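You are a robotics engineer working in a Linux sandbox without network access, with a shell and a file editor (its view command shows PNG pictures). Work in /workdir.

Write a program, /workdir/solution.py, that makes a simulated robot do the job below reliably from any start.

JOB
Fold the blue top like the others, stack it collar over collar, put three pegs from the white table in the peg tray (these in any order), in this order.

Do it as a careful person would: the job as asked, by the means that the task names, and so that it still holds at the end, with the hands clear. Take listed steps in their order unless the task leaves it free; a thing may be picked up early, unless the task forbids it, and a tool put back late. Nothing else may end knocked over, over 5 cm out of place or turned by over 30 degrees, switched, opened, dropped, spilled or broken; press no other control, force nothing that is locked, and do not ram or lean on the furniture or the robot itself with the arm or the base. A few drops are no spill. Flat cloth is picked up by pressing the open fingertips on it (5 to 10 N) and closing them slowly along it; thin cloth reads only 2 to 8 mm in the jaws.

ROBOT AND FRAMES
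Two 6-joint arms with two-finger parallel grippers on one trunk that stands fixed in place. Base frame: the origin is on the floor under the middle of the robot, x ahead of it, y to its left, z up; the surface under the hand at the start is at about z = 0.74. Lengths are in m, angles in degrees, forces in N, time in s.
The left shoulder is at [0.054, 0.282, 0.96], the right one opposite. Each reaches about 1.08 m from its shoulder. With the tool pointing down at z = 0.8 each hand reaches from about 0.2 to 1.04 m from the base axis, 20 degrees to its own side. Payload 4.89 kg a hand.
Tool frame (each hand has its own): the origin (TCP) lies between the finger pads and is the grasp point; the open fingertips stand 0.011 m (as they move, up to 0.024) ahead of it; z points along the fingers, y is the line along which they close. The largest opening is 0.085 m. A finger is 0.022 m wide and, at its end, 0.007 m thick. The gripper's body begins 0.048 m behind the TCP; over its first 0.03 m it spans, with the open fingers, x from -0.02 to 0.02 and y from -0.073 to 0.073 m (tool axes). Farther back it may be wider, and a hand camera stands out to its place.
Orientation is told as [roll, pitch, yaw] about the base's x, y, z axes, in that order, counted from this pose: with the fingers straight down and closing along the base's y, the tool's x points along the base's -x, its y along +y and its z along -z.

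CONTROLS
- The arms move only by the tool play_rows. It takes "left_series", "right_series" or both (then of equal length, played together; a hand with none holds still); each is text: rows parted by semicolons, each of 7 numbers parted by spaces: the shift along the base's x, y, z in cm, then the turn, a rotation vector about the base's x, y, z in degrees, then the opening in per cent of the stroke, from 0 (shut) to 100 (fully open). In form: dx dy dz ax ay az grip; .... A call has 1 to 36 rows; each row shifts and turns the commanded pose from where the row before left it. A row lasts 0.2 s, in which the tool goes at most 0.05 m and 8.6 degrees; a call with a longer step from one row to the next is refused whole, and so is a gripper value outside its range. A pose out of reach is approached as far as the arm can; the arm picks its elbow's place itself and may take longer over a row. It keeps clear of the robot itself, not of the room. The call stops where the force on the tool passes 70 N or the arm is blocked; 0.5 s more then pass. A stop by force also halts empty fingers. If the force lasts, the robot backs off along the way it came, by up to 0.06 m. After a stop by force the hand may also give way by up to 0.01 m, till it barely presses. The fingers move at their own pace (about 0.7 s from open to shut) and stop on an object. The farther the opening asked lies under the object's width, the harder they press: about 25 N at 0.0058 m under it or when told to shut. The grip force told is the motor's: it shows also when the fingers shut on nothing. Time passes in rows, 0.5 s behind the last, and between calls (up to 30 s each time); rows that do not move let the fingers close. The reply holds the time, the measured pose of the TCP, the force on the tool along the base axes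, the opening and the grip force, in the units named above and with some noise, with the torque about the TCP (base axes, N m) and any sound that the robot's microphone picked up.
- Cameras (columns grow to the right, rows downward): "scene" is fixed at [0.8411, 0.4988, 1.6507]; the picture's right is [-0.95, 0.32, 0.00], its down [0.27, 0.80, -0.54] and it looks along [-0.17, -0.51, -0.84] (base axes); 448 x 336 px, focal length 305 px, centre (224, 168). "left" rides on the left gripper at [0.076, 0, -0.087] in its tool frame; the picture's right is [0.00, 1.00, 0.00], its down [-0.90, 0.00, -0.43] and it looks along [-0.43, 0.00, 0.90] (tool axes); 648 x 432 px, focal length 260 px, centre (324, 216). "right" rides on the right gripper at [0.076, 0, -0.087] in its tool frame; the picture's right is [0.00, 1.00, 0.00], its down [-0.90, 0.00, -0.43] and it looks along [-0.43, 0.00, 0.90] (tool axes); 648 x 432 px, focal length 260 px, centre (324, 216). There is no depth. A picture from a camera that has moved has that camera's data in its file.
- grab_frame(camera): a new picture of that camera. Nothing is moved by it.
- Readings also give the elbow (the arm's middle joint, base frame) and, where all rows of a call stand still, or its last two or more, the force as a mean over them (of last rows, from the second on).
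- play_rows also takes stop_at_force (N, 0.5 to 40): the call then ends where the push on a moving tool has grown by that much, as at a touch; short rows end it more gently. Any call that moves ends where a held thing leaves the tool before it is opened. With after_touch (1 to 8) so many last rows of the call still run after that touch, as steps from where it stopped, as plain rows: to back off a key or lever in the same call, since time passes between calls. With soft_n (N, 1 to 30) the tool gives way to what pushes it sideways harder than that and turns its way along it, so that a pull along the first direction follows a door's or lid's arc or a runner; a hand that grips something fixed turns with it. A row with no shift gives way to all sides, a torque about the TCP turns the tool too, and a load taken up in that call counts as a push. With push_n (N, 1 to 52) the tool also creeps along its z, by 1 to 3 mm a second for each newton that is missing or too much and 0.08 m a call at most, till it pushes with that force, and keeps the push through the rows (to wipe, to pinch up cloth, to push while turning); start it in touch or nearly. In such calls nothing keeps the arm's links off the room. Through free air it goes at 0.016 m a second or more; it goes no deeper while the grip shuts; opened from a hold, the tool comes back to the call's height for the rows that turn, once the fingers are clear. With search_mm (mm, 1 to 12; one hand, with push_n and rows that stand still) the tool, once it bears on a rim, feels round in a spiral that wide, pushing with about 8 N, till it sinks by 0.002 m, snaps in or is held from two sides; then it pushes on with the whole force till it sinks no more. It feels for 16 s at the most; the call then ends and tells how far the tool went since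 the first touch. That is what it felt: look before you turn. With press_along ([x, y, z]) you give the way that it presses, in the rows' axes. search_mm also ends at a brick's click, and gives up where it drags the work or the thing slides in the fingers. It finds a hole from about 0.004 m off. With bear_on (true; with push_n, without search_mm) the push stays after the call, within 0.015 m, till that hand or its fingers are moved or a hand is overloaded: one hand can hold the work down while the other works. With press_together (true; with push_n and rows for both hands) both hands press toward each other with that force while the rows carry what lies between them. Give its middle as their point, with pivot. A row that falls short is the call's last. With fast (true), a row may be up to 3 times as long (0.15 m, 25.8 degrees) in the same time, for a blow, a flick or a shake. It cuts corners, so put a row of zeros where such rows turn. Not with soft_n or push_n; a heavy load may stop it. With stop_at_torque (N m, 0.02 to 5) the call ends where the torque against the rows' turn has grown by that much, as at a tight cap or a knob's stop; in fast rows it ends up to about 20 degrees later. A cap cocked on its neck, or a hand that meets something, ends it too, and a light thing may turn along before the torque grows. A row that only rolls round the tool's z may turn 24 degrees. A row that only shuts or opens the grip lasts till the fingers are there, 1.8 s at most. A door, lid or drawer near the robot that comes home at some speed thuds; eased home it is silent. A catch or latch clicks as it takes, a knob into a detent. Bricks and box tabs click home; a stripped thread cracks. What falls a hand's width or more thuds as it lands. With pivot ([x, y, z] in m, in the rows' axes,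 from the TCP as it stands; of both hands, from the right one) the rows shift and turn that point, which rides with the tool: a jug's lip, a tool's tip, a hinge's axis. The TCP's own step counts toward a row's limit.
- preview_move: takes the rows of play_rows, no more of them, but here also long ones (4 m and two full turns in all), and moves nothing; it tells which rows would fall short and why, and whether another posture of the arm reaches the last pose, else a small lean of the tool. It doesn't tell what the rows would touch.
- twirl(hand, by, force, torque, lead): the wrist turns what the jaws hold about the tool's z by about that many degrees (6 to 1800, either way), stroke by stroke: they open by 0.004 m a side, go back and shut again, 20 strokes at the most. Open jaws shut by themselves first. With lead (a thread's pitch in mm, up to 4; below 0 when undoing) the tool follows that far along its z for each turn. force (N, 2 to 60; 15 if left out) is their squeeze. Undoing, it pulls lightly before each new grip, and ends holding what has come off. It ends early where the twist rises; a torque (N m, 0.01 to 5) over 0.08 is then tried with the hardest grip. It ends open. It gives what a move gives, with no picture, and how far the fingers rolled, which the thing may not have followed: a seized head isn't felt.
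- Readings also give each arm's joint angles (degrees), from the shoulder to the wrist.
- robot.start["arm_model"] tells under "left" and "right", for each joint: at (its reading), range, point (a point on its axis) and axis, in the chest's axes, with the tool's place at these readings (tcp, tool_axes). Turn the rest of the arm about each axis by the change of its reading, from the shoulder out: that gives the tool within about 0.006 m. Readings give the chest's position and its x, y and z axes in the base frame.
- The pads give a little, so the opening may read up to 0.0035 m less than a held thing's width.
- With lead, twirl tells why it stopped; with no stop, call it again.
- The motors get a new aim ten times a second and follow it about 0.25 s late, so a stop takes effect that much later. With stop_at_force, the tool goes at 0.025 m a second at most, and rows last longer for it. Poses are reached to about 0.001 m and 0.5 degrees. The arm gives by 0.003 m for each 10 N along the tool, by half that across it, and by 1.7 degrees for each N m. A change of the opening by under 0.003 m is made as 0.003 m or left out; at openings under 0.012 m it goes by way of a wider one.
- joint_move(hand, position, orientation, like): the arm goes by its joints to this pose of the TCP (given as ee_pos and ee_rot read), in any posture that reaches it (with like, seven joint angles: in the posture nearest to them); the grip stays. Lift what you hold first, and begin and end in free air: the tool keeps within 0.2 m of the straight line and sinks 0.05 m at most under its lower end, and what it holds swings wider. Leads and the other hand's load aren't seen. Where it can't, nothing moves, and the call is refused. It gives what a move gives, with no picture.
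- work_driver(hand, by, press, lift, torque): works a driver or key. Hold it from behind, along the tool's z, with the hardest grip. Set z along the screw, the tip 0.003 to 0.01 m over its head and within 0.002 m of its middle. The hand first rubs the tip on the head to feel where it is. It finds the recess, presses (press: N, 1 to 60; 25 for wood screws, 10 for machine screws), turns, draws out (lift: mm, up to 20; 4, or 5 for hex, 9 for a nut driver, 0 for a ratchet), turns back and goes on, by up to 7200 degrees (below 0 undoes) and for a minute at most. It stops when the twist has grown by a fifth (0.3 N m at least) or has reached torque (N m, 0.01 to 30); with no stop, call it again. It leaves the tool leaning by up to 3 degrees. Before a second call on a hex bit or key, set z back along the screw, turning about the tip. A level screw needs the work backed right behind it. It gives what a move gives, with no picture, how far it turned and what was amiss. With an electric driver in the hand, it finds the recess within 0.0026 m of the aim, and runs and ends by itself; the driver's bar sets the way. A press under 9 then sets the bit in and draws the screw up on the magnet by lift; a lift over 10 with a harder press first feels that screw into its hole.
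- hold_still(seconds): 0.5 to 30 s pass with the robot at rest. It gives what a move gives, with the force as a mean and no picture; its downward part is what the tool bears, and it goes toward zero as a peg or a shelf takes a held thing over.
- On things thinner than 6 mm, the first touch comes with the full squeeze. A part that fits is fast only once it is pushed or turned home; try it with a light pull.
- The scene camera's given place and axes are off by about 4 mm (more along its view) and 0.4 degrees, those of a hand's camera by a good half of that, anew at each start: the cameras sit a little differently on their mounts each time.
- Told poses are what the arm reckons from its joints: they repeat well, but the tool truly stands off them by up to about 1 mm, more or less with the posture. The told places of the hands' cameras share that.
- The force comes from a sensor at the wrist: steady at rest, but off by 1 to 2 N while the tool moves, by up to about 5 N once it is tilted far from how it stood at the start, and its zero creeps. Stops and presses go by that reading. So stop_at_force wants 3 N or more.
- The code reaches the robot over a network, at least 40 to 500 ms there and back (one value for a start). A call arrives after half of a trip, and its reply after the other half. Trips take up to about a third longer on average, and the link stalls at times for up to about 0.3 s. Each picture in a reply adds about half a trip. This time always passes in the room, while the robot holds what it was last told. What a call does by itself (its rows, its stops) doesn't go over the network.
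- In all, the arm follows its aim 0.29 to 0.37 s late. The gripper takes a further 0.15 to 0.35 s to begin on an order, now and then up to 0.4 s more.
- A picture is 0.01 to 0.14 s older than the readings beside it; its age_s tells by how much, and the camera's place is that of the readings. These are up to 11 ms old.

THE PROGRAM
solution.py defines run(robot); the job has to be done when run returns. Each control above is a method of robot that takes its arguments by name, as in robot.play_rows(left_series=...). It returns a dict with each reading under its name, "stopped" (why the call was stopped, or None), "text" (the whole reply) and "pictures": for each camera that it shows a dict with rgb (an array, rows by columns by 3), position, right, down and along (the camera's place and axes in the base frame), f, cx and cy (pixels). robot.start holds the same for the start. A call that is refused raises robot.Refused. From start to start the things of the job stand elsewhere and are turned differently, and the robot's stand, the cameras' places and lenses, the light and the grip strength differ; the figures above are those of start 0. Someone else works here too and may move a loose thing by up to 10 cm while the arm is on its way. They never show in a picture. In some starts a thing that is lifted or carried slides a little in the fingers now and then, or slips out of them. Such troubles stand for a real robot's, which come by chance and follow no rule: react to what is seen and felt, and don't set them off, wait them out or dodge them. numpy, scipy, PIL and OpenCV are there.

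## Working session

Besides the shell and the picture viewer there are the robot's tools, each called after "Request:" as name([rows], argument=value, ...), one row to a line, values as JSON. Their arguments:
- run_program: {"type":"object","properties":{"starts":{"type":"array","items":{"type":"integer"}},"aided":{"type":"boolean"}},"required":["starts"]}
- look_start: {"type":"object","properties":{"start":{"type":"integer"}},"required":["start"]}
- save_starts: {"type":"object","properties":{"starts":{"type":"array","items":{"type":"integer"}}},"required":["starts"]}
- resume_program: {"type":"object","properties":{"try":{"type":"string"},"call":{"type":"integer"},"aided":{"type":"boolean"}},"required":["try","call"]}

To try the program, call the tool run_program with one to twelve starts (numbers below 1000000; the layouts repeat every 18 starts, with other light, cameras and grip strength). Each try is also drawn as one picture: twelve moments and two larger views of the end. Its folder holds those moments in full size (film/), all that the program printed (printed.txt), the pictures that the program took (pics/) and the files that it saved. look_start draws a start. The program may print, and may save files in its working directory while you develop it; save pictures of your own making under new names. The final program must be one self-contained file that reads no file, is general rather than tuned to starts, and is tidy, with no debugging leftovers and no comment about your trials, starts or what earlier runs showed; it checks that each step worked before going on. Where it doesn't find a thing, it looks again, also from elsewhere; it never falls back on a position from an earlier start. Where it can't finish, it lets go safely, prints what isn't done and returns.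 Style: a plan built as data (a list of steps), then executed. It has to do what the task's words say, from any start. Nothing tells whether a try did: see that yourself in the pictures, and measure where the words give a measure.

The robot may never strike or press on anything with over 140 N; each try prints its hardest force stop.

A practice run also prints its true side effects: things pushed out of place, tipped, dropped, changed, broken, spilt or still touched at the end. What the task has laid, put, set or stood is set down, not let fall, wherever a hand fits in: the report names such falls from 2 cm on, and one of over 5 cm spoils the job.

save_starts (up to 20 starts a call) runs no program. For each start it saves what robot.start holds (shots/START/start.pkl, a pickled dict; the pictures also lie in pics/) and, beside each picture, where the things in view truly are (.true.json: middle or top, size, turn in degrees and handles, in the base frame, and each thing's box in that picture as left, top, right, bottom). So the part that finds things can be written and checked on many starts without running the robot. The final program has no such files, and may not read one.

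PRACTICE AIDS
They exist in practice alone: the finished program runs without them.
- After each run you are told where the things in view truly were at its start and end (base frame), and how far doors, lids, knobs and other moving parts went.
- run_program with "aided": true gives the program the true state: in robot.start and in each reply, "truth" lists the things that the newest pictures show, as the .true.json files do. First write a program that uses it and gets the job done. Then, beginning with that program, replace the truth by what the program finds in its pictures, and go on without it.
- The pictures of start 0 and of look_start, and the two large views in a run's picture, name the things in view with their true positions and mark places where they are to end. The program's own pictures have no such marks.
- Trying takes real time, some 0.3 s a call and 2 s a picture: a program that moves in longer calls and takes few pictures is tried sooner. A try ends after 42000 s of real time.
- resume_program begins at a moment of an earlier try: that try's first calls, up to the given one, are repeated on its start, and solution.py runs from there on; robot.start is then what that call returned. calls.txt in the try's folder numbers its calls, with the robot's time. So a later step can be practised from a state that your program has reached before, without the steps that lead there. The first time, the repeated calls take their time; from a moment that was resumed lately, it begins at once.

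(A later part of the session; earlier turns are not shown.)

```bash
cd /workdir; sed -n 330,660p src/d_job.py
```

```text
                filled = [(sample(level, self.tray.at(*np.mgrid[s - 0.01:s + 0.011:CELL, -0.03:0.03:CELL])) > 0.4).mean() for s in slots]
                slot = np.argmin(np.maximum(filled, 0.15))
                self.go({hand: [To(z=0.83)]})
                self.set_peg_down(hand, self.tray.at(slots[slot], 0), jaw_yaw(self.tray.u, self.arms.yaw(hand)),
                                  TABLE + (0.011 if slots[slot] else 0.017))
                self.pegs_in += 1
        raise Failed('pegs stay outside the tray')

    def withdraw(self):
        self.go({h: [self.rise(h), To([0.48, 0.3 * SIDE[h]], 1.08, 0, (0, 0), STROKE)] for h in HANDS})

    # -- spreading the top

    def lane(self):
        """x and y of the middle of the line along which the hanging top is laid out."""
        return max(self.edge + 0.19, 0.5), self.line.origin[1]

    def take_corner(self):
        """The left hand lets the top hang and lays it down; the right hand takes the end that hung lowest."""
        arms, (x, y) = self.arms, self.lane()
        if self.in_basket:
            picture = self.peer('left', self.basket.origin, 1.1, (x, y - 0.08))
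            heap = self.cloth([picture], TABLE + 0.04)
            self.in_basket = self.basket.outside(heap.points.mean(0), BASKET_SIZE) < 0
        if self.in_basket:
            basket = find_basket([picture], self.basket.origin)
            xy = basket.origin if heap.inside(basket.origin)[0] > 0.04 else heap.points.mean(0)
            self.go({'left': [To(xy, 0.86, basket.turn, jaws=0.06)], 'right': [To([x, y - 0.38], 1.02, 90)]})
            lift = [To(z=TABLE + 0.026), To(xy + Y * 0.004, TABLE + 0.027, jaws=0, rows=3), To(z=TABLE + 0.03, rows=4), To(xy - Y * 0.05, 1.076)]
            lay = [To([x, y - 0.08], 1.056, 0), To([x, y - 0.06], 0.996), To([x, y + 0.18], 0.836)]
        else:
            top = self.cloth(self.overlook(self.line, 0.2))
            corner = top.extreme(Y - X) if self.corner is None else top.rim[np.linalg.norm(top.rim - self.corner, axis=1).argmin()]
            self.corner = None
            self.go({'right': [To([x, min(corner[1], y - 0.08) - 0.38], 1.02, 90)]})
            self.pinch({'left': Spot(corner, top.inward(corner), heading('left', corner))})
            lift = [To(z=0.85), To([x, y - 0.1], 1.1), To([x, y - 0.18], 1.31, 0, direction(heading('left', [x, y - 0.18])) * 40)]
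            lay = [To(rows=2), To([x, y - 0.16], 1.27), To([x, y + 0.24], 0.82, lean=(0, 0))]
        self.carry({'left': lift + lay, 'right': [To()] * (len(lift) + 2) + [To([x, y - 0.08], 1.05)]}, ['left'])
        self.in_basket = False
        top, hand = self.cloth([arms.picture('right')]), arms.xy('left')
        rim = top.rim[top.rim[:, 1] < hand[1] - 0.05]
        if len(rim) == 0:
            raise Failed('the top did not trail out')
        end = rim[np.linalg.norm(rim - hand, axis=1).argmax()]
        end = top.extreme(end - hand, end)
        inward = unit(top.inward(end) + unit(hand - end))
        self.pinch({'right': Spot(end, inward, angle(inward) - 90)})

    def take_opposite_corner(self):
        """The right hand lets the top hang from its corner; the left hand takes the sleeve that hangs lowest."""
        arms, (x, y) = self.arms, self.lane()
        high = pulled_in('right', np.array([x, y + 0.15]), 1.34, -Y)
        for twist in (-35, -75):
            self.carry({'right': [To(z=arms.z('right') + 0.04), To(high - Y * 0.12, 0.98),
                                  To(high, 1.31, twist, direction(heading('right', high)) * 50), To(rows=2),
                                  To(high - Y * 0.01, 1.25), To(high - Y * 0.35, 0.976, lean=(0, 0))],
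                        'left': [To(jaws=0.06, rows=3), To([x - 0.05, min(y + 0.42, self.end - 0.15)], 1.02, -90), To(jaws=STROKE),
                                 To(), To(), To(high)]}, ['right'])
            top = self.cloth([arms.picture('left')])
            end = top.extreme(Y)
            tip = top.extreme([-1, 0.5], end, 0.17)
            flank = top.rim[(top.rim[:, 1] < tip[1]) & (top.rim[:, 1] > tip[1] - 0.17) & (top.rim[:, 0] < end[0] + 0.05)]
            hull = cv2.convexHull(top.rim.astype('f4'))
            armpit = max((cv2.pointPolygonTest(hull, tuple(map(float, p)), True) for p in flank), default=0)
            if armpit > 0.014:
                break
        inward = top.inward(tip)
        self.pinch({'left': Spot(tip, inward, angle(inward) + 90)})

    def take_sleeves(self):
        """Lays the top down by its diagonal, which shows the other sleeve, and takes that with the right hand."""
        arms = self.arms
        line = Frame((min(self.line.origin[0], 0.58), self.line.origin[1]), 0)
        level = {h: 0 for h in HANDS}
        self.carry(together(abreast(line, 0.34, 1.116, 0.44), abreast(line, 0.41, 1.076, 0.46, level),
                            abreast(line, 0.07, 0.806, 0.456, lean=(0, 0)), abreast(line, 0, 0.756, 0.456)))
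        self.go({'right': release(arms.xy('right'), 0.756, -X) + [To(line.at(0.21, -0.06), 1.13, 90, jaws=STROKE)]})
        top = self.cloth([arms.picture('right')])
        frame, share = top.fit(half(1, FLANK), range(180, 270, 8))
        tip = top.extreme(frame.v, frame.at(*CUFF_TOP), 0.06)
        apart = np.linalg.norm(tip - arms.xy('left'))
        if share < 0.5 or not 0.38 < apart < 0.56:
            self.corner = top.extreme(X)
            raise Failed('the second sleeve does not show')
        self.pinch({'right': Spot(tip, -frame.v, angle(-frame.v) - 90)})

    def lay_by_sleeves(self):
        """Lets the top hang from its sleeves and lays it down, the hem away from the robot."""
        arms, line = self.arms, self.line
        apart = min(np.linalg.norm(arms.xy('left') - arms.xy('right')) - 0.004, 0.475)
        level = {h: 0 for h in HANDS}
        self.carry(together({h: To(z=0.8) for h in HANDS}, abreast(line, 0.25, 1.1, apart - 0.01, level, (15, 0)),
                            abreast(line, 0.42, 1.17, apart, lean=(25, 0)), abreast(line, 0.42, 1.14, apart),
                            abreast(line, 0.09, 0.84, apart, lean=(0, 0)), abreast(line, 0, 0.757, apart)))
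        self.top = self.cloth(self.overlook(line, 0.17, first={h: release(arms.xy(h), 0.757, -X) for h in HANDS}))
        self.frame = line
        if len(self.top.marks) > 100:
            self.corner = self.top.extreme(-Y)
            raise Failed('the top lies face up')

    def lay_by_hem(self):
        """Lets the top hang from the corners of its hem and lays it out flat, face down, on the folding place."""
        arms, top, was, place = self.arms, self.top, self.frame, self.place
        yaws = {h: place.turn - 45 * SIDE[h] for h in HANDS}
        far = top.rim[top.rim @ was.u > (top.rim @ was.u).max() - 0.13]
        spots = {}
        for h in HANDS:
            out = was.u + 0.75 * SIDE[h] * was.v
            corner = top.extreme(out, far[np.argmax(far @ out)], 0.02)
            spots[h] = Spot(corner, top.inward(corner), yaws[h])
        if np.linalg.norm(spots['left'].edge - spots['right'].edge) < 0.2:
            raise Failed('the hem is bunched')
        self.pinch(spots)
        self.carry({h: [To(arms.xy(h) - 0.04 * was.u, 0.86)] for h in HANDS})
        apart = self.stretch(0.296)
        self.carry(together(abreast(place, 0.2, 1.04, apart, yaws, (0, 0)), abreast(place, 0.01, 1.25, apart),
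                            abreast(place, -0.005, 1.22, apart), abreast(place, 0.04, 1.16, apart),
                            abreast(place, 0.409, 0.83, apart), abreast(place, 0.458, 0.757, apart)))
        ways = {h: unit(place.u + SIDE[h] * place.v) for h in HANDS}
        combs = {h: release(arms.xy(h), 0.757, ways[h] if reaches(h, arms.xy(h) + 0.04 * ways[h], 0.76) else SIDE[h] * place.v) for h in HANDS}
        self.top = self.cloth(self.overlook(place, 0.22, first=combs))
        self.frame, share = self.top.fit(WHOLE, place.turn + np.arange(-18, 19, 6))
        if share < 0.65 or self.top.area < 0.15:
            return 'the top does not lie flat'
        return None

    # -- folding

    def fold_in(self, hand, held):
        """Carries the held edge over the fold line of its side and lets it go."""
        frame, side = self.frame, SIDE[hand]
        a, b = frame.local(held)
        flap = abs(b) - FOLD_LINE
        start, way = self.arms.xy(hand), -side * frame.v
        z = TABLE + 0.022 + 0.03 * flap
        end = pulled_in(hand, frame.at(a, side * (FOLD_LINE - flap + 0.008)), z, -frame.u)
        arc = [To(start + (end - start) * along, z + flap * up, lean=-way * 25 * tilt, step=0.035)
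               for along, up, tilt in ((0.15, 0.35, 0.2), (0.5, 0.62, 0.6), (0.85, 0.35, 0.9), (1, 0, 1))]
        if not reaches(hand, end + way * 0.16, z):
            for to in arc:
                to.lean = (0, 0)
        self.carry({hand: arc})
        comb = way if reaches(hand, end + way * 0.04, z) else unit(way - frame.u)
        return release(end, z, comb, 0.016)

    def fold_sides(self, spots, apart=None):
        """Pinches both sides of the top at once and folds them in, one after the other."""
        frame = self.frame
        held = self.pinch(spots, 0.038)
        if apart:
            held = {h: frame.at(apart[0], SIDE[h] * apart[1] / 2) for h in HANDS}
            self.carry({h: [To(z=0.775), To(held[h], 0.775, jaw_yaw(frame.v, self.arms.yaw(h)), (0, 0))] for h in HANDS})
        comb = self.fold_in('right', held['right'])
        self.go({'right': comb + [To(frame.at(frame.local(held['right'])[0], -0.3), 0.95, lean=(0, 0))]})
        self.top = self.cloth(self.overlook(frame, 0.24, first={'left': self.fold_in('left', held['left'])}))

    def fold_sleeves(self):
        top, frame = self.top, self.frame
        spots = {}
        for h in HANDS:
            out = SIDE[h] * frame.v
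            if SLEEVE_GRIP == 'top':
                tip = top.extreme(out, frame.at(CUFF_TOP[0], SIDE[h] * CUFF_TOP[1]), 0.1)
                spots[h] = Spot(tip, unit(top.inward(tip) - out), frame.turn - 90 * SIDE[h])
            else:
                tip = top.rim[np.linalg.norm(top.rim - frame.at(0.165, SIDE[h] * 0.241), axis=1).argmin()]
                spots[h] = Spot(tip, unit(top.inward(tip) - out), frame.turn - 90 * SIDE[h])
        self.fold_sides(spots, (0.135, 0.478) if SLEEVE_GRIP == 'top' else None)
        if np.abs(frame.local(self.top.rim)[:, 1]).max() > 0.21:
            return 'a sleeve still sticks out'
        return None

    def fold_hems(self):
        top, frame = self.top, self.frame
        local = frame.local(top.rim)
        spots = {}
        for h in HANDS:
            side = SIDE[h]
            a = frame.local(top.extreme(frame.u + side * frame.v, frame.at(HEM[0], side * HEM[1]), 0.07))[0] - 0.02
            while a > 0.36 and not reaches(h, frame.at(a, side * 0.06), TABLE + 0.022):
                a -= 0.005
            b = side * np.max(side * local[np.abs(local[:, 0] - a) < 0.008, 1])
            spots[h] = Spot(frame.at(a, b), -side * frame.v, frame.turn - 90 * side)
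        self.fold_sides(spots)
        _, size = self.top.box(frame.u)
        if abs(size[1] - FOLDED_SIZE[1]) > 0.03:
            return 'the folded sides make it %.3f m wide' % size[1]
        return None

    def end_spots(self, top, frame, way):
        """Two spots near the corners of that end of the strip or bundle which faces way."""
        local = frame.local(top.rim)
        spots = {}
        for h in HANDS:
            b = SIDE[h] * 0.08
            a = way * np.max(way * local[np.abs(local[:, 1] - b) < 0.008, 0], initial=0)
            spots[h] = Spot(frame.at(a, b), -way * frame.u, frame.turn - 90 * SIDE[h], frame.v * (10 if h == 'right' else -10) * 1.0)
        return spots

    def fold_in_half(self, way=-1):
        """Lays one end of the strip (way -1: the collar's) on the other."""
        arms = self.arms
        strip, _ = self.top.box(self.frame.u)
        ends = strip.local(self.top.rim)[:, 0]
        strip = Frame(strip.at((ends.min() + ends.max()) / 2, 0), strip.turn)
        held = self.pinch(self.end_spots(self.top, strip, way), 0.048 if way < 0 else 0.036)
        z, over = TABLE + 0.038, -way * strip.u
        ends = {h: strip.at(way * 0.012 - strip.local(held[h])[0], SIDE[h] * 0.08) for h in HANDS}
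        back = max(np.linalg.norm(pulled_in(h, ends[h] + 0.07 * over, z, -strip.u) - ends[h] - 0.07 * over) for h in HANDS)
        ways = {}
        for h in HANDS:
            start, end = arms.xy(h) - back * strip.u, ends[h] - back * strip.u
            ways[h] = [To(start, arms.z(h) + 0.01)] + [To(start + (end - start) * along, height, jaw_yaw(strip.u, arms.yaw(h)), -strip.v * SIDE[h] * 10) for along, height in
                                                       ((0.12, 0.845), (0.35, 0.905), (0.6, 0.91), (0.87, 0.84), (1, z))]
        self.carry(ways)
        combs = {h: release(arms.xy(h), z, over, 0.024) for h in HANDS}
        return self.measure(self.overlook(strip, -way * 0.11 - back, first=combs), strip.u)

    def measure(self, pictures, along, z=TABLE + 0.015):
        """Finds the folded top. Returns what is wrong with its size or shape."""
        self.top = self.cloth(pictures, z)
        self.frame, self.size = self.top.box(along)
        if np.abs(self.size - FOLDED_SIZE + 0.007).max() > 0.022 or self.top.area < 0.85 * self.size.prod():
            return 'the folded top measures %.3f by %.3f m' % tuple(self.size)
        return None

    # -- stacking

    def see_pile(self):
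        self.pile = find_pile([self.peer('right', self.pile.origin, 1.08)]) or self.pile

    def turn_over(self):
        arms, bundle = self.arms, self.frame
        self.see_pile()
        goal, level, depth = self.pile, PILE_TOP, min(self.size[0], 0.26)
        if not all(reaches(h, goal.at(depth / 2 + 0.015, SIDE[h] * 0.08), level + depth + 0.02) for h in HANDS):
            y = max(self.place.origin[1], self.pile.origin[1] + 0.29)
            goal, level = Frame(pulled_in('right', np.array([self.pile.origin[0] + 0.19, y - 0.08]), 1.03, -X) + [-0.19, 0.08], 0), TABLE
        self.go(together(abreast(bundle, 0.1, 0.95, 0.3, {h: bundle.turn - 90 * SIDE[h] for h in HANDS}, (0, 0))))
        held = self.pinch(self.end_spots(self.top, bundle, 1), 0.05)
        inset = depth / 2 - np.mean([bundle.local(held[h])[0] for h in HANDS]) - 0.006
        yaws = {h: goal.turn - 90 * SIDE[h] for h in HANDS}
        self.carry(together({h: To(arms.xy(h) - bundle.u * 0.05, 0.86) for h in HANDS}, {h: To(arms.xy(h) - bundle.u * 0.12, 1.03) for h in HANDS},
                            abreast(goal, depth / 2 + 0.015, level + depth + 0.02, 0.16, yaws), abreast(goal, depth / 2 + 0.005, level + depth - inset - 0.005, 0.16),
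                            abreast(goal, 0.025, level + depth * 0.62, 0.16), abreast(goal, inset + 0.02 - depth / 2, level + 0.06, 0.16),
                            abreast(goal, inset - depth / 2, level + 0.025, 0.16)))
        self.go({h: release(arms.xy(h), level + 0.025, -goal.u, 0.035) for h in HANDS})
        self.stacked = level > TABLE
        return self.measure([self.peer('right', goal.origin, 1.08)], goal.u, level + 0.015)

    def pull_onto_pile(self):
        """Draws the folded top onto the pile by the middle of its side."""
        if self.stacked:
            return None
        arms, bundle = self.arms, self.frame
        self.see_pile()
        pile, local = self.pile, bundle.local(self.top.rim)
        edge = bundle.at(0, local[np.abs(local[:, 0]) < 0.015, 1].min())
        self.go({'left': [self.aside('left', edge[1])], 'right': [To(edge, 0.95, bundle.turn)]})
        held = self.pinch({'right': Spot(edge, bundle.v, bundle.turn)}, 0.05)['right']
        a, b = bundle.local(held)
        yaw, z = arms.yaw('right') + pile.turn - bundle.turn, PILE_TOP + 0.025
        self.carry({'right': [To(held - bundle.v * 0.03, 0.86), To(pile.at(a, 0.16), DRAG_HEIGHT, yaw, (0, 0)), To(pile.at(a, 0.02)),
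                              To(pile.at(a, b + 0.02), z + 0.03, step=0.03), To(pile.at(a, b), z, rows=2)]})
        self.go({'right': release(arms.xy('right'), z, -pile.v, 0.035)})
        self.stacked = True
        return self.measure([self.peer('right', pile.origin, 1.08)], pile.u, PILE_TOP + 0.015)


# ---------------------------------------------------------------- the plan

@dataclass(frozen=True)
class Step:
    name: str
    action: object
    tries: int = 3
    back_to: object = None      # the action to take up again after a failure (by default this step's own)
    tidying: bool = False       # done even when an earlier step has been given up


PLAN = [
    Step('find the things on the table', Job.survey),
    Step('put pegs that are in the way aside', Job.park_pegs, tries=6),
    Step('slide the basket out of the way', Job.make_room),
    Step('take the top by a corner', Job.take_corner),
    Step('take the opposite corner', Job.take_opposite_corner, back_to=Job.take_corner),
    Step('take both sleeves', Job.take_sleeves, back_to=Job.take_corner),
    Step('lay the top face down', Job.lay_by_sleeves, back_to=Job.take_corner),
    Step('lay the top out flat', Job.lay_by_hem, back_to=Job.take_corner),
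    Step('fold the sleeves in', Job.fold_sleeves, back_to=Job.take_corner),
    Step('fold the sides in', Job.fold_hems, back_to=Job.take_corner),
    Step('fold the top in half', Job.fold_in_half, back_to=Job.take_corner),
    Step('stack the top on the pile', Job.pull_onto_pile, back_to=Job.take_corner),
    Step('put the basket back', Job.put_back, tidying=True),
    Step('put the pegs in the tray', Job.fill_tray, tries=6, tidying=True),
    Step('take the hands away', Job.withdraw, tidying=True),
]


def run(robot):
    job = Job(robot)
    actions = [step.action for step in PLAN]
    tried, open_points = Counter(), {}
    index, given_up = 0, False
    while index < len(PLAN):
        step = PLAN[index]
        index += 1
        if given_up and (not step.tidying or job.tray is None):
            open_points[step.name] = 'not begun'
            continue
        failed = False
        try:
            complaint = step.action(job)
        except Failed as failure:
            complaint, failed = str(failure), True
            job.let_go(job.line.at(0.2, 0) if job.line else np.array([0.6, 0.0]))
        open_points[step.name] = complaint
        if complaint:
            tried[step] += 1
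            if tried[step] < step.tries:
                index = actions.index(step.back_to or step.action)
            else:
                given_up = given_up or failed
    for name, complaint in open_points.items():
        if complaint:
            print('Not done: %s (%s)' % (name, complaint))
```

```bash
cd /workdir; cat dev/mock.py; cat /tmp/m.py; cat dev/truth.py; cat dev/base.py; cat dev/sheet.py; cat dev/viz.py
```

```text
"""Offline stand-in: checks row limits, reach and arm-to-arm clearance, draws a fake top for the cameras."""
import sys, pickle, json, math, numpy as np, cv2
from scipy.spatial.transform import Rotation as Rot
sys.path.insert(0, '/workdir/dev')
import base
def caps(h, p, R):
    k = base.ik(h, p, R)
    if 'q' not in k: return k, []
    s = base.SIDE[h]; a = math.radians(-s*k['q'][0]); fw = np.array([math.cos(a), math.sin(a), 0]); lat = np.array([-math.sin(a), math.cos(a), 0])*s
    S = np.array([0.06, 0.42*s, 0.96]); q2 = math.radians(k['q'][1]); E = S + 0.425*(fw*math.sin(q2) + np.array([0, 0, math.cos(q2)])); F = k['W1'] + lat*0.127
    z = R[:, 2]; cam = p + R @ [0.076, 0, -0.087]
    return k, [('finger', p + z*0.015, p - z*0.04, 0.015), ('hand', p - z*0.08, k['W'] - z*0.03, 0.045), ('knuckle', p - z*0.055 + R[:, 1]*0.045, p - z*0.055 - R[:, 1]*0.045, 0.02), ('cam', cam, cam, 0.027), ('w2', k['W'], k['W1'], 0.045), ('w1', k['W1'], F, 0.045),
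               ('fore', F, E, 0.045), ('upper', S - lat*0.137, E - lat*0.137, 0.06)]
def segd(a, b):
    t = np.linspace(0, 1, 9)[:, None]; P = a[1] + (a[2]-a[1])*t; Q = b[1] + (b[2]-b[1])*t
    return np.linalg.norm(P[:, None]-Q[None], axis=2).min() - a[3] - b[3]
class Mock:
    class Refused(Exception): pass
    def __init__(s, i, draw):
        s.start = pickle.load(open(f'/workdir/shots/{i}/start.pkl', 'rb')); s.draw = draw
        th = {}
        for c in ('left', 'right', 'scene'):
            for t in json.load(open(f'/workdir/shots/{i}/pics/000_{c}.true.json'))['things']: th[(t['name'], str(t.get('centre')))] = t
        s.start['truth'] = list(th.values()); s.s = {k: v for k, v in s.start.items() if k != 'pictures'}; s.s['stopped'] = None; s.n = 0
        s.P = {h: (np.array(s.s[h+'_ee_pos']), Rot.from_euler('xyz', s.s[h+'_ee_rot'], degrees=True).as_matrix() @ base.R0) for h in base.SIDE}
    def play_rows(s, **kw):
        s.n += 1; rows = {h: np.array([[float(x) for x in r.split()] for r in kw[h+'_series'].split(';')]) for h in base.SIDE if h+'_series' in kw}
        N = {len(r) for r in rows.values()}; assert len(N) == 1; N = N.pop(); assert N <= 36; bad = {}
        for i in range(N):
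            for h in rows:
                r = rows[h][i]; assert np.linalg.norm(r[:3]) <= 5 and np.linalg.norm(r[3:6]) <= 8.6 and 0 <= r[6] <= 100, r
                s.P[h] = (s.P[h][0] + r[:3]/100, Rot.from_rotvec(r[3:6], degrees=True).as_matrix() @ s.P[h][1])
            C = {}
            for h in base.SIDE:
                k, C[h] = caps(h, *s.P[h])
                if 'q' not in k or k['q'][2] > 158 or abs(k['q'][5]) > 170 or not 12 < k['q'][4] < 168 or k['q'][1] < -90 or not -60 < k['q'][3] < 268: bad['ik'+h] = (i, s.P[h][0].round(3), k.get('q'), round(k['D'], 3))
                for c in C[h][1:]:
                    if min(c[1][2], c[2][2]) - c[3] < 0.75 and c[1][0] > 0.3: bad['low'+h+c[0]] = (i, round(min(c[1][2], c[2][2]) - c[3], 3))
            if C['left'] and C['right']:
                d = min((segd(a, b), a[0], b[0]) for a in C['left'] for b in C['right'])
                if d[0] < min(0.025, bad.get('near', (1,))[0]): bad['near'] = (round(d[0], 3), d[1], d[2], i, s.P['left'][0].round(2), s.P['right'][0].round(2))
        if bad: print('   BAD call', s.n, bad)
        for h in rows:
            s.s[h+'_ee_pos'] = s.P[h][0].round(4).tolist(); s.s[h+'_ee_rot'] = Rot.from_matrix(s.P[h][1] @ base.R0).as_euler('xyz', degrees=True).round(1).tolist()
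            s.s[h+'_grip_width'] = max(0.003, rows[h][-1, 6]*0.00085)
        s.s['t'] += N*0.2 + 0.6
        return dict(s.s)
    def grab_frame(s, camera):
        pic = dict(s.start['pictures'][camera])
        if camera != 'scene':
            p, R = s.P[camera]; pic.update(position=p + R @ [0.076, 0, -0.087], right=R[:, 1], down=R @ [-0.903, 0, -0.43], along=R @ [-0.43, 0, 0.903])
            im = np.full((432, 648, 3), 200, 'u1')
            for poly, z, col in s.draw(s, camera):
                u, v, d = base.project(pic, np.c_[poly, np.full(len(poly), z)]); cv2.fillPoly(im, [np.int32(np.c_[u, v]*8 - 4)], col, cv2.LINE_AA, 3)
            pic['rgb'] = im
        return dict(s.s, pictures={camera: pic})
import sys, os; sys.path.insert(0,'/workdir/dev'); sys.path.insert(0,'/workdir')
from mock import *; import solution as S
os.makedirs('/tmp/mk',exist_ok=True); os.chdir('/tmp/mk')
def draw(m, cam):
    tag=[l for l in open('log.txt').read().splitlines() if ' t=' in l]; last=tag[-1].split()[0]; nf=sum(l.startswith('fold ') for l in tag); B="'B'" in open('log.txt').readline()
    f=S.Frame([0.645,-0.17],90) if B else S.Frame([0.645,0.31],-90); W=S.WHOLE.copy()
    rect=lambda x0,x1,y0,y1: np.array([[x0,y0],[x1,y0],[x1,y1],[x0,y1]])
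    if last=='lay1': P=np.array([[0.62,0.04],[0.68,0.12],[0.68,0.27],[0.52,0.27],[0.56,0.1]])
    elif last=='lay2': P=np.array([[0.63,0.25],[0.7,0.18],[0.7,-0.1],[0.6,-0.1],[0.6,0.1],[0.54,0.18]])
    elif last=='diag': P=S.Frame([0.68,0.21],219).at(*W[W[:,1]>-0.1].T)
    elif last=='side': P=S.Frame([0.62,0.35],-90).at(*(W*0.83).T)
    elif last=='flat':
        if sum(l.startswith('flat ') for l in tag)==1: W[:,1]=np.clip(W[:,1],-0.21,0.22); W[:,0]*=0.95
        P=f.at(*W.T)
    elif last=='fold':
        W[:,1]=np.clip(W[:,1],-0.103,0.103 if nf>1 else 1); P=f.at(*W.T)
    elif last=='half': P=rect(0.54,0.75,0.07,0.31)
    elif last=='turned': P=S.Frame([0.68,-0.02],-21).at(*rect(-.12,.12,-.105,.105).T)
    else: P=rect(0.6,0.84,-0.49,-0.27)
    return [(P,0.745,(70,140,200))]
for s in [1,19,37,55,73,91,109,127,145,163,181,199]:
    m=Mock(s,draw); S.run(m); print(s,'t',round(m.s['t']))
    txt=open('log.txt').read(); open(f'log{s}.txt','w').write(txt)
    if 'Trace' in txt: print(txt[-900:])
import json, glob, numpy as np
EDGE=[.60,.33,.20,.25,.30,.55,.21,.20,.29,.35,.24,.60,.35,.35,.64,.30,.40,.55]
def truth(i):
    i%=18; L=[]
    for f in glob.glob(f'/workdir/shots/{i}/pics/000_*.true.json'): L+=json.load(open(f))['things']
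    for f in glob.glob(f'/workdir/runs/01[12]_start{i}/truth.json'): L+=json.load(open(f))
    out={}
    for t in {(t['name'],str(t['centre'])):t for t in L if 'centre' in t}.values(): out.setdefault(t['name'],[]).append(t)
    return out
import math, time, json
import numpy as np
import cv2
from scipy.spatial.transform import Rotation as Rot

R0 = np.diag([-1.0, 1.0, -1.0])
def ori(yaw=0.0, pitch=0.0, roll=0.0):
    return Rot.from_euler('xyz', [roll, pitch, yaw], degrees=True).as_matrix() @ R0

class Bot:
    def __init__(s, robot):
        s.r = robot; s.s = robot.start
        s.grip = {h: min(100.0, s.s[h+'_grip_width']/0.085*100) for h in ('left','right')}
        for h in s.grip:
            if s.s[h+'_finger_force'] > 5: s.grip[h] = 0.0
        s.t0 = time.time()
    def pos(s, h): return np.array(s.s[h+'_ee_pos'], float)
    def rot(s, h):
        r, p, y = s.s[h+'_ee_rot']; return ori(y, p, r)
    def take(s, rep):
        s.s = {**s.s, **rep}; return rep
    def log(s, tag=''):
        print('%-14s t=%.1f wall=%.0f' % (tag, s.s['t'], time.time()-s.t0), *['| %s %s %s F%s w%.4f ff%.0f' % (h[0], s.s[h+'_ee_pos'], s.s[h+'_ee_rot'], s.s[h+'_force'], s.s[h+'_grip_width'], s.s[h+'_finger_force']) for h in ('left','right')], s.s.get('stopped'))
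    def truth(s):
        for t in s.s.get('truth', []) or []:
            if isinstance(t, dict) and 'blue' in t.get('name',''): return t
    def path(s, ways, step=0.045, turn=8.0, **kw):
        """ways: list of {hand: (pos, R, grip)}, 'n' optional"""
        hands = [h for h in ('left','right') if any(h in w for w in ways)]
        cur = {h: (s.pos(h), s.rot(h), s.grip[h]) for h in hands}
        rows = {h: [] for h in hands}
        for w in ways:
            n = w.get('n', 1); nxt = {}
            for h in hands:
                p, R, g = (list(w.get(h, ())) + [None]*3)[:3]
                p = cur[h][0] if p is None else np.array(p, float)
                R = cur[h][1] if R is None else R
                g = cur[h][2] if g is None else g
                nxt[h] = (p, R, g)
                rv = Rot.from_matrix(R @ cur[h][1].T).as_rotvec(degrees=True)
                n = max(n, math.ceil(np.linalg.norm(p-cur[h][0])/w.get('step', step)-1e-9), math.ceil(np.linalg.norm(rv)/w.get('turn', turn)-1e-9))
            for h in hands:
                p, R, g = nxt[h]
                rv = Rot.from_matrix(R @ cur[h][1].T).as_rotvec(degrees=True)
                for i in range(n):
                    gi = cur[h][2] + (g-cur[h][2])*(i+1)/n
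                    rows[h].append(list((p-cur[h][0])/n*100) + list(rv/n) + [gi])
            cur = nxt
        N = len(rows[hands[0]])
        for a in range(0, N, 36):
            args = {h+'_series': '; '.join(' '.join('%.3f' % v for v in r) for r in rows[h][a:a+36]) for h in hands}
            rep = s.take(s.r.play_rows(**args, **kw))
            for h in hands: s.grip[h] = rows[h][min(a+36, N)-1][6]
            if rep['stopped']: break
        return rep
    def go(s, h, p=None, R=None, g=None, n=1, **kw):
        return s.path([{h: (p, R, g), 'n': n}], **kw)
    def pic(s, c):
        rep = s.take(s.r.grab_frame(camera=c))
        return rep['pictures'][c]

SIDE = {'left': 1.0, 'right': -1.0}
def other(h): return 'right' if h == 'left' else 'left'
def heading(h, p):
    d = np.array(p[:2]) - np.array([0.06, 0.42*SIDE[h]])
    return math.degrees(math.atan2(d[1], d[0]) + SIDE[h]*math.asin(min(1, 0.134/np.linalg.norm(d))))
def aim(head, tilt, spin=0.0):
    """tool leaning `tilt` deg from straight down towards `head`, spun about its own axis"""
    return Rot.from_euler('ZYZ', [head, -tilt, spin], degrees=True).as_matrix() @ R0
def ik(h, p, R):
    s = SIDE[h]; z = R[:, 2]
    W = np.array(p) - 0.242*z
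    a = math.radians(heading(h, W))
    fw = np.array([math.cos(a), math.sin(a), 0]); lat = np.array([-math.sin(a), math.cos(a), 0])
    ax = np.cross(z, lat); n = np.linalg.norm(ax); ax /= n
    W1 = W - 0.1*ax
    r = (W1 - np.array([0.06, 0.42*s, 0])) @ fw; dz = W1[2] - 0.96
    D = math.hypot(r, dz)
    if D > 0.817: return dict(D=D)
    q4 = math.acos(np.clip((D*D - 0.425**2 - 0.392**2)/(2*0.425*0.392), -1, 1))
    q2 = math.atan2(r, dz) - math.atan2(0.392*math.sin(q4), 0.425 + 0.392*math.cos(q4))
    q5 = math.degrees(q2 + q4 + math.atan2(ax[2], ax[0]*fw[0] + ax[1]*fw[1]))
    q6 = 90 + s*math.degrees(math.asin(z @ lat))
    q7 = s*math.degrees(math.atan2(np.cross(ax, -R[:, 0]) @ -z, ax @ -R[:, 0]))
    return dict(D=D, q=np.round([-s*math.degrees(a), math.degrees(q2), math.degrees(q4), q5, q6, q7], 1), W1=W1, W=W)

from scipy import ndimage as ndi
TZ = 0.74
def ext(w): return 0.011 + 0.93*(math.sqrt(0.0571**2 - (w/2-0.005)**2) - 0.043)
def pct(w): return min(100.0, w/0.085*100)
def P(xy, z): return np.array([xy[0], xy[1], z], float)
def unit(v): v = np.array(v, float); return v/np.linalg.norm(v)
def ang(v): return math.degrees(math.atan2(v[1], v[0]))
def vec(a): return np.array([math.cos(math.radians(a)), math.sin(math.radians(a))])
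def wrap(a, m=360): return (a + m/2) % m - m/2
def lean(head, t): return Rot.from_rotvec(-t*np.append(vec(head+90), 0), degrees=True).as_matrix()
def reach(h, p, yaw, tmin=0):
    hd = heading(h, p)
    for t in range(tmin, 91, 3):
        R = lean(hd, t) @ ori(yaw)
        if ik(h, p, R)['D'] < 0.79: break
    return R
def jaw_yaw(h, p, d, bias=None):
    """yaw so that the jaws close along d, camera preferably outside"""
    ref = heading(h, p) - SIDE[h]*35 if bias is None else bias
    return ref + wrap(ang(d) - 90 - ref, 180)
def project(p, X):
    d = np.asarray(X, float) - p['position']; z = d @ p['along']
    return p['cx'] + p['f']*(d @ p['right'])/z, p['cy'] + p['f']*(d @ p['down'])/z, z
def blue_pts(p, z=0.745, res=0.002):
    im = cv2.GaussianBlur(p['rgb'], (0, 0), 0.8).astype('f4')
    r = (im[..., 2]-im[..., 0])/(im[..., 2]+im[..., 0]+20)
    m = (r > 0.2).astype('f4')
    X, Y = np.meshgrid(np.arange(0.2, 1.2, res), np.arange(-0.6, 0.6, res), indexing='ij')
    u, v, d = project(p, np.stack([X, Y, np.full_like(X, z)], -1))
    M = cv2.remap(m, (u-.5).astype('f4'), (v-.5).astype('f4'), cv2.INTER_LINEAR) > 0.5
    lab, n = ndi.label(M)
    if n == 0: return np.zeros((0, 2))
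    M = ndi.binary_fill_holes(lab == 1+np.argmax(np.bincount(lab.ravel())[1:]))
    return np.stack([X[M], Y[M]], -1)
import sys, glob, os
from PIL import Image, ImageDraw
def sheet(files, out, cols=4, w=486):
    h = w*2//3
    rows = (len(files)+cols-1)//cols
    W = Image.new('RGB', (cols*w, rows*h))
    for i, f in enumerate(files):
        im = Image.open(f).convert('RGB'); s = min(w/im.width, h/im.height)
        im = im.resize((int(im.width*s), int(im.height*s)), Image.LANCZOS)
        ImageDraw.Draw(im).text((3, 3), '/'.join(f.split('/')[-3::2]), fill=(255, 0, 0))
        W.paste(im, ((i % cols)*w, (i//cols)*h))
    W.save(out)
if __name__ == '__main__':
    sheet(sys.argv[4:], sys.argv[1], int(sys.argv[2]), int(sys.argv[3]))
import numpy as np, cv2, json, pickle
from PIL import Image
def load(path):
    p=json.load(open(path+'.json'))
    p={k:(np.array(v) if isinstance(v,list) else v) for k,v in p.items()}
    p['rgb']=np.array(Image.open(path+'.png').convert('RGB')); return p
def project(p,P):
    d=np.asarray(P,float)-p['position']; z=d@p['along']
    return p['cx']+p['f']*(d@p['right'])/z, p['cy']+p['f']*(d@p['down'])/z, z
def ortho(p,x0,x1,y0,y1,res,z=0.74):
    xs=np.arange(x1,x0,-res); ys=np.arange(y1,y0,-res)
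    X,Y=np.meshgrid(xs,ys,indexing='ij')
    u,v,d=project(p,np.stack([X,Y,np.full_like(X,z)],-1))
    u[d<0.01]=-99
    im=cv2.remap(p['rgb'],(u-.5).astype('f4'),(v-.5).astype('f4'),cv2.INTER_LINEAR)
    return im
```

View /workdir/start0/pics/000_scene.png

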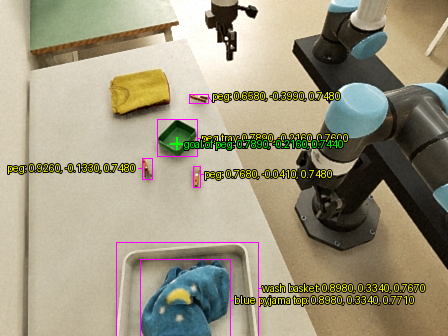

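```bash
cd /workdir; cat dev/e5.py | sed -n 1,140p; head -c 1500 runs/010_start1/log.txt; ls runs/010_start1 runs/010_start1/pics
```

```text
import time, traceback
FS = [352.2, 397.6, 310.4, 345.4, 311.3, 347.6, 392.6, 359.2, 286.5, 346.7, 329.0, 311.9]
#            route hem    open tilt sweep two-hand  transfer
VARIANTS = [('A', 'lift', .032, 50, 0, 0, 'a'), ('A', 'wipe', .032, 0, 0, 1, 'low'), ('A', 'lift', .026, 25, 1, 0, 'c'),
            ('A', 'high', .040, 25, 0, 1, 'a'), ('A', 'lift', .026, 0, 0, 0, 'a'), ('A', 'wipe', .032, 25, 0, 0, 't'),
            ('A', 'lift', .040, 50, 1, 1, 'low'), ('A', 'lift', .032, 50, 0, 1, 'c'),
            ('B', 'flip', .032, 0, 0, 1, 'low'), ('B', 'flip', .040, 0, 0, 1, 'a'), ('B', 'flip', .026, 0, 0, 1, 'c'), ('A', 'hang', .032, 25, 0, 1, 'low')]
def run(robot):
    k = int(np.argmin([abs(f - robot.start['pictures']['scene']['f']) for f in FS]))
    ROUTE, HEMOP, OPEN, TILT, SWEEP, TWO, TR = VARIANTS[k]
    A = Arms(robot); out = open('log.txt', 'w'); t0 = time.time()
    def say(*a): print(*a, file=out, flush=True)
    say('variant', k, VARIANTS[k])
    def go(tag, ways, **kw):
        st = A.move(ways, **kw); r = A.reading
        say('%-9s t=%.1f wall=%.0f' % (tag, r['t'], time.time()-t0), *['| %s %s F%s w%.4f' % (h[0], A.aim[h][:6].round(3).tolist(), r[h+'_force'], A.width(h)) for h in ways], st and st[:90])
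        return st
    def things(name): return [t for t in A.reading.get('truth', []) if t['name'] == name]
    def see(tag, cams, z=TABLE+0.005):
        c = Cloth([A.picture(h) for h in cams], z); t = things('blue pyjama top')
        say(tag, 'area %.3f moon %d' % (c.area, len(c.moon)), t and (t[0].get('own_corners'), t[0].get('neck'), t[0].get('lies_open'), t[0].get('top_z'))); return c
    yc = 0.07
    def look(tag, pre={}, y=0):
        go(tag, {h: pre.get(h, [To(z=0.9)]) + [To([0.62, yc + y + SIDE[h]*0.19], 1.13, -90*SIDE[h], (0, 0), 0.085)] for h in HANDS})
        return see(tag, HANDS)
    def pinch(spots, w=OPEN, edge=True, sweep=0):
        """hand -> (point, inward, yaw, lean)"""
        for attempt in range(3):
            down, shut = {}, {}
            for h, (e, d, yaw, lean) in spots.items():
                t = math.radians(np.linalg.norm(lean)); d = unit(d)
                c = e + d*((w/2 - 0.008 + attempt*0.006) if edge else 0) + (unit(lean)*0.008 if t > 0.1 else 0)
                z = TABLE + 0.011*math.sin(t) - attempt*0.0007; zo = z - (TIP - fingertip_lead(w))*math.cos(t) - 0.0003
                down[h] = [To(c, zo+0.06, yaw, lean, w), To(z=zo+0.008), To(z=zo, rows=2)]
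                shut[h] = [To(c + d*w/2*(sweep and edge), z+0.0002, jaws=0, rows=5), To(z=z+0.0017, rows=3), To(z=z+0.014, rows=2)]
            go('press', down); go('pinched', shut)
            spots = {h: s for h, s in spots.items() if A.width(h) < 0.0008}
            if not spots: return
        raise RuntimeError('pinch failed')
    def comb(h, xy, z, d, gap=0.018): return [To(xy + d*0.002, z, jaws=gap, rows=2), To(xy + d*0.004, rows=2), To(xy + d*0.04, z+0.004, rows=3), To(z=z+0.07)]
    def inward(c, p):
        return unit(c.points[np.linalg.norm(c.points - p, axis=1) < 0.035].mean(0) - p)
    def start_yaw(now, later, yaw_later): return yaw_later - wrap(angle(later) - angle(now))
    def near(c, way, p, r):
        while c.extreme(way, p, r) is None: r += 0.02
        return c.extreme(way, p, r)
    def seq(*ws): return {h: [w[h] for w in ws] for h in ws[0]}
    try:
        b = things('wash basket')[0]; f = Frame(b['centre'][:2], b['yaw']); rim = f.at(0, -0.131); heap = np.array(things('blue pyjama top')[0]['centre'][:2]) + [0, 0.15]
        pegs = [t['centre'][:2] for t in things('peg')]; tray = Frame([0.45, -0.461], 56)
        go('rim', {'left': [To(rim, 0.85, f.turn, jaws=0.04), To(z=0.772), To(z=0.7721, jaws=0, rows=4)]})
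        go('basket', {'left': [To(rim + [0, 0.15], 0.773, step=0.025), To(jaws=0.03, z=0.7731, rows=3), To(z=0.9), To(heap, 0.95)]})
        i = 0
        for _ in range(7):
            go('over', {'right': [To(z=0.9), To([0.58, -0.12], 1.1, 0, (0, 0), 0.085)]}); A.picture('right')
            cand = [t for t in things('peg') if np.linalg.norm(np.array(t['centre'][:2]) - tray.origin) > 0.07]
            if not cand: break
            t = cand[0]
            go('peg', {'right': [To(t['centre'][:2], 0.8, jaw_yaw(direction(t['yaw']), 0), jaws=0.045), To(z=0.7445), To(z=0.745, jaws=0.008, rows=4)]}); w = A.width('right')
            if w < 0.012 or go('tray', {'right': [To(z=0.83), To(tray.at([0.026, -0.026, 0][i % 3], 0), 0.83, jaw_yaw(tray.u, 0)), To(z=0.775)]}): continue
            go('set', {'right': [To(z=0.751 if i < 2 else 0.757)]}, stop_at_force=4); i += 1
            go('drop', {'right': [To(jaws=w + 0.006, z=A.z('right') + 0.0001, rows=3), To(z=0.85)]})
        go('near', {'left': [To(heap, 0.86, 0, jaws=0.06)], 'right': [To([0.62, yc-0.36], 1.02, 90, jaws=0.085)]})
        go('lay1', {'left': [To(z=0.766), To(z=0.767, jaws=0, rows=3), To(z=0.769, rows=4), To(heap - [0, 0.05], 1.076), To([0.62, yc-0.08], 1.056), To([0.62, yc-0.06], 0.996), To([0.62, yc+0.18], 0.836)],
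                    'right': [To()]*6 + [To([0.62, yc-0.08], 1.05)]})
        c = see('lay1', ['right']); rim = c.rim[(c.rim - A.xy('left')) @ -Y > 0.05]; B = rim[np.argmax(np.linalg.norm(rim - A.xy('left'), axis=1))]
        B = c.extreme(B - A.xy('left'), B); d = unit(inward(c, B) + unit(A.xy('left') - B)); say('B', B, d)
        pinch({'right': (B, d, start_yaw(d, Y, 0), (0, 0))}, 0.036)
        for again in range(2):
            go('lay2', {'left': [To(jaws=0.06, rows=3), To([0.55, yc+0.42], 1.02, -90), To(jaws=0.085), To(), To(), To([0.62, yc+0.15])],
                        'right': [To(z=A.z('right')+0.04), To([0.62, yc+0.03], 0.98), To([0.62, yc+0.15], 1.31, -35 - 40*again, direction(55)*50), To(rows=2), To([0.62, yc+0.14], 1.25), To([0.62, yc-0.2], 0.976, lean=(0, 0))]})
            c = see('lay2', ['left']); end = c.extreme(Y); S = c.extreme([-1, 0.5], end, 0.17)
            back = c.rim[(c.rim[:, 1] < S[1]) & (c.rim[:, 1] > S[1] - 0.17) & (c.rim[:, 0] < end[0] + 0.05)]
            hull = cv2.convexHull(c.rim.astype('f4')); notch = max([cv2.pointPolygonTest(hull, tuple(map(float, p)), True) for p in back] + [0])
            say('S', S, 'end', end, 'notch', notch)
            if notch > 0.014: break
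        d = inward(c, S); pinch({'left': (S, d, start_yaw(d, -Y, 0), (0, 0))}, 0.036)
        def both(x, z, half, yaw=None, lean=None): return {h: To([x, yc + SIDE[h]*half], z, yaw, lean) for h in HANDS}
        go('lay3', seq(both(0.75, 1.116, 0.22), both(0.82, 1.076, 0.23, 0), both(0.48, 0.806, 0.228, None, (0, 0)), both(0.41, 0.756, 0.228)))
        go('diag', {'left': comb('left', A.xy('left'), 0.756, -X) + [To([0.62, yc+0.06], 1.13, -90, jaws=0.085)]})
        c = see('diag', ['left']); f, share = c.fit(half(1, FLANK), range(180, 270, 8)); T = near(c, f.v, f.at(*CUFF_TOP), 0.06); say('flank', f.origin, f.turn, share, T)
        pinch({'left': (T, -f.v, start_yaw(-f.v, X, -90), (0, 0))}, 0.036)
        sep = min(np.linalg.norm(A.xy('left') - A.xy('right')), 0.35); say('sep', np.linalg.norm(A.xy('left') - A.xy('right')))
        def side(x, z, **kw): return {'left': To([x, yc - 0.11 + sep*0.96], z, -90, **kw), 'right': To([x + sep*0.275, yc - 0.11], z, -60, **kw)}
        mid = {'left': To([0.74, yc + 0.1], 1.0), 'right': To([0.62, yc - 0.17], 1.0)}
        go('lay4', seq(mid, side(0.80, 1.26), side(0.81, 1.245, rows=2), side(0.46, 0.82, lean=(0, 0)), side(0.385, 0.757)))
        c = look('side', {h: comb(h, A.xy(h), 0.757, -X) for h in HANDS}, 0.06)

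        def hem_op(c, kind, u):
            """u: the way from the collar to the hem"""
            r = c.rim[c.rim @ u > (c.rim @ u).max() - 0.13]; out_ = {'left': X, 'right': -X}
            e = {h: r[np.argmax(r @ (u + 0.75*out_[h]))] for h in HANDS}; e = {h: near(c, u + 0.75*out_[h], e[h], 0.02) for h in HANDS}
            d = {h: inward(c, e[h]) for h in HANDS}; later = {h: unit(-u - out_[h]) for h in HANDS}; say('hem', e, d)
            yaw = {h: jaw_yaw(later[h], 0) for h in HANDS}; x0 = 0.645
            at = lambda a, z, half=0.148, **kw: {h: To(np.array([x0, yc]) + u*a + out_[h]*half, z, yaw[h], **kw) for h in HANDS}
            if kind == 'wipe':
                z = TABLE - (TIP - fingertip_lead(0.02)) + 0.0003
                go('touch', {h: [To(e[h] + d[h]*0.03, z + 0.06, start_yaw(d[h], later[h], yaw[h]), (0, 0), 0.02), To(z=z+0.008), To(z=z, rows=2)] for h in HANDS})
                go('wipe', seq(at(0.219, z, 0.149, step=0.02)))
                return look('flat')
            pinch({h: (e[h], d[h], start_yaw(d[h], later[h], yaw[h]), (0, 0)) for h in HANDS}, 0.036)
            a0 = ((e['left'] + e['right'])/2 - [x0, yc]) @ u - 0.02
            if kind == 'lift': go('hemlift', seq(at(a0 - 0.02, 0.86), at(0.14, 0.88), at(0.2, 0.79), at(0.219, 0.757)))
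            if kind == 'high': go('hemlift', seq(at(a0 - 0.12, 1.02), at(0.04, 1.02), at(0.2, 0.81), at(0.219, 0.757)))
            if kind == 'hang': go('hemlift', seq(at(a0 - 0.12, 1.02), at(-0.23, 1.25), at(-0.25, 1.22), at(-0.2, 1.16), at(0.17, 0.83), at(0.219, 0.757)))
            if kind == 'flip':
                go('hemlift', seq(at(a0 - 0.12, 1.02), at(-0.1, 1.26), at(0.255, 1.25), at(0.255, 1.22), at(0.2, 1.16))); A.picture('scene')
                yaw = {h: 0 for h in HANDS}
                go('hemlay', seq(at(-0.17, 0.83), at(-0.219, 0.757))); u = -u; out_ = {h: 0*X for h in HANDS}
            return look('flat', {h: comb(h, A.xy(h), 0.757, unit(u + out_[h])) for h in HANDS})
        c = hem_op(c, HEMOP, -Y); T0 = 90 if ROUTE == 'B' else 270; turns = range(T0 - 24, T0 + 25, 6)
        top, low = ('left', 'right') if ROUTE == 'A' else ('right', 'left')
        f, share = c.fit(WHOLE, turns); say('whole', f.origin, f.turn, share)
        if share < 0.85:
            z = TABLE - (TIP - fingertip_lead(0.02)) + 0.0003; h = top; pre = {}
            g = Frame(f.at(f.local(c.rim)[:, 0].max() - 0.478, 0), f.turn)
            for s in (1, -1):
                e = near(c, s*f.v - 0.2*f.u, f.at(CUFF_TOP[0], s*CUFF_TOP[1]), 0.12); d = inward(c, e); q = g.at(CUFF_TOP[0] + 0.008, s*(CUFF_TOP[1] - 0.028))
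                off = np.linalg.norm(e - g.at(CUFF_TOP[0], s*CUFF_TOP[1])); say('sleeve', e, d, off)
                if off < 0.025: continue
                if k % 2:
                    go('touch', {h: [To(e + d*0.03, z + 0.06, jaw_yaw(f.u, 0), (0, 0), 0.02), To(z=z+0.008), To(z=z, rows=2)]})
                    go('wipe', {h: [To(q, z, step=0.02), To(z=0.85)]})
                else:
                    pinch({h: (e, d, jaw_yaw(d, -90*SIDE[h]), (0, 0))}, 0.036)
                    go('spread', {h: [To(z=0.80), To(q, 0.79, jaw_yaw(f.v, A.yaw(h))), To(z=0.757)] + comb(h, q, 0.757, s*f.v)})
            c = look('flat', {h: [To(z=1.0)] for h in HANDS})
            f, share = c.fit(WHOLE, turns); say('whole', f.origin, f.turn, share)
        M = 0.106
        def lines(c, f, s):
            q = f.local(c.rim); q = q[(q[:, 0] > 0.07) & (q[:, 0] < 0.43) & (q[:, 1]*s < 0)]; p = np.polyfit(q[:, 0], q[:, 1], 1); say('edge', p)
            return lambda a: np.polyval(p, a) + s*0.211
        def fold_over(c, f, s, line):
            n = -s*f.v; corner = near(c, f.u + s*f.v, f.at(HEM[0], s*HEM[1]), 0.06)
            e = {top: near(c, s*f.v, f.at(CUFF_TOP[0], s*CUFF_TOP[1]), 0.08), low: near(c, s*f.v, corner - f.u*0.026, 0.02)}
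            a = f.local(corner)[0] - 0.02; e[low] = f.at(a, f.local(e[low])[1]); say('edges', e)
            pinch({h: (e[h], n, jaw_yaw(n, -90*SIDE[h]), (0, 0)) for h in HANDS}, sweep=SWEEP); ways = {}
            for h in HANDS:
                a, b = f.local(e[h]); p = f.at(a, line(a)); r = abs(b - line(a)) - (OPEN - 0.008); q = p + n*(r - 0.008); now = A.xy(h); zz = 0.762 if h == low else 0.766
variant 0 ('A', 'lift', 0.032, 50, 0, 0, 'a')
rim       t=3.7 wall=52 | l [0.557, 0.289, 0.772, 4.0, 0.0, 0.0] F[-0.5, 0.3, 0.4] w0.0055 None
basket    t=8.7 wall=159 | l [0.548, 0.57, 0.95, 4.0, 0.0, 0.0] F[-0.1, 0.4, -0.1] w0.0299 None
over      t=11.2 wall=167 | r [0.58, -0.12, 1.1, 0.0, 0.0, 0.0] F[0.7, 0.3, -0.5] w0.0851 None
peg       t=15.6 wall=183 | r [0.732, -0.132, 0.745, -12.0, 0.0, 0.0] F[-0.4, 0.3, 0.5] w0.0191 None
tray      t=18.9 wall=196 | r [0.465, -0.439, 0.775, -34.0, 0.0, 0.0] F[-0.5, 0.2, 0.8] w0.0187 None
set       t=20.5 wall=202 | r [0.465, -0.439, 0.751, -34.0, 0.0, 0.0] F[-0.3, 0.6, 0.0] w0.0187 None
drop      t=22.4 wall=210 | r [0.465, -0.439, 0.85, -34.0, 0.0, 0.0] F[-0.5, 0.1, -0.3] w0.0255 None
over      t=25.2 wall=220 | r [0.58, -0.12, 1.1, 0.0, 0.0, 0.0] F[-0.2, -0.2, -0.3] w0.0851 None
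peg       t=29.7 wall=234 | r [0.518, -0.043, 0.745, 4.0, 0.0, 0.0] F[-0.3, 0.1, 0.2] w0.0191 None
tray      t=33.1 wall=250 | r [0.435, -0.483, 0.775, -34.0, 0.0, 0.0] F[-0.2, 0.3, 0.6] w0.0191 None
set       t=34.8 wall=258 | r [0.435, -0.483, 0.751, -34.0, 0.0, 0.0] F[-0.3, 0.6, 0.2] w0.0191 None
drop      t=36.7 wall=265 | r [0.435, -0.483, 0.85, -34.0, 0.0, 0.0] F[0.2, 0.1, -0.6] w0.0249 None
over      t=39.7 wall=275 | r [0.58, -0.12, 1.1, 0.0, 0.0, 0.0] F[-0.5, -0.3, -0.1] w0.0851 None
peg       t=44.8 wall=293 | r [0.459, -0.184, 0.745, -66.0, 0.0, 0.0] F[0.0, 0.4, -0.1] w0.0187 None
tray      t=47.4 wall=305 | r [0.45, -0.461, 0.775, -34.0, 0.0, 0.0runs/010_start1:
calls.txt
film
film.png
log.txt
pics
printed.txt
solution.py

runs/010_start1/pics:
000_left.json
000_left.png
000_right.json
000_right.png
000_scene.json
000_scene.png
005_right.json
005_right.png
013_right.json
013_right.png
021_right.json
021_right.png
030_right.json
030_right.png
035_right.json
035_right.png
041_left.json
041_left.png
049_left.json
049_left.png
058_left.json
058_left.png
059_right.json
059_right.png
066_left.json
066_left.png
067_right.json
067_right.png
077_left.json
077_left.png
078_right.json
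078_right.png
083_left.json
083_left.png
084_right.json
084_right.png
090_left.json
090_left.png
091_right.json
091_right.png
096_left.json
096_left.png
097_right.json
097_right.png
104_scene.json
104_scene.png
107_right.json
107_right.png
```

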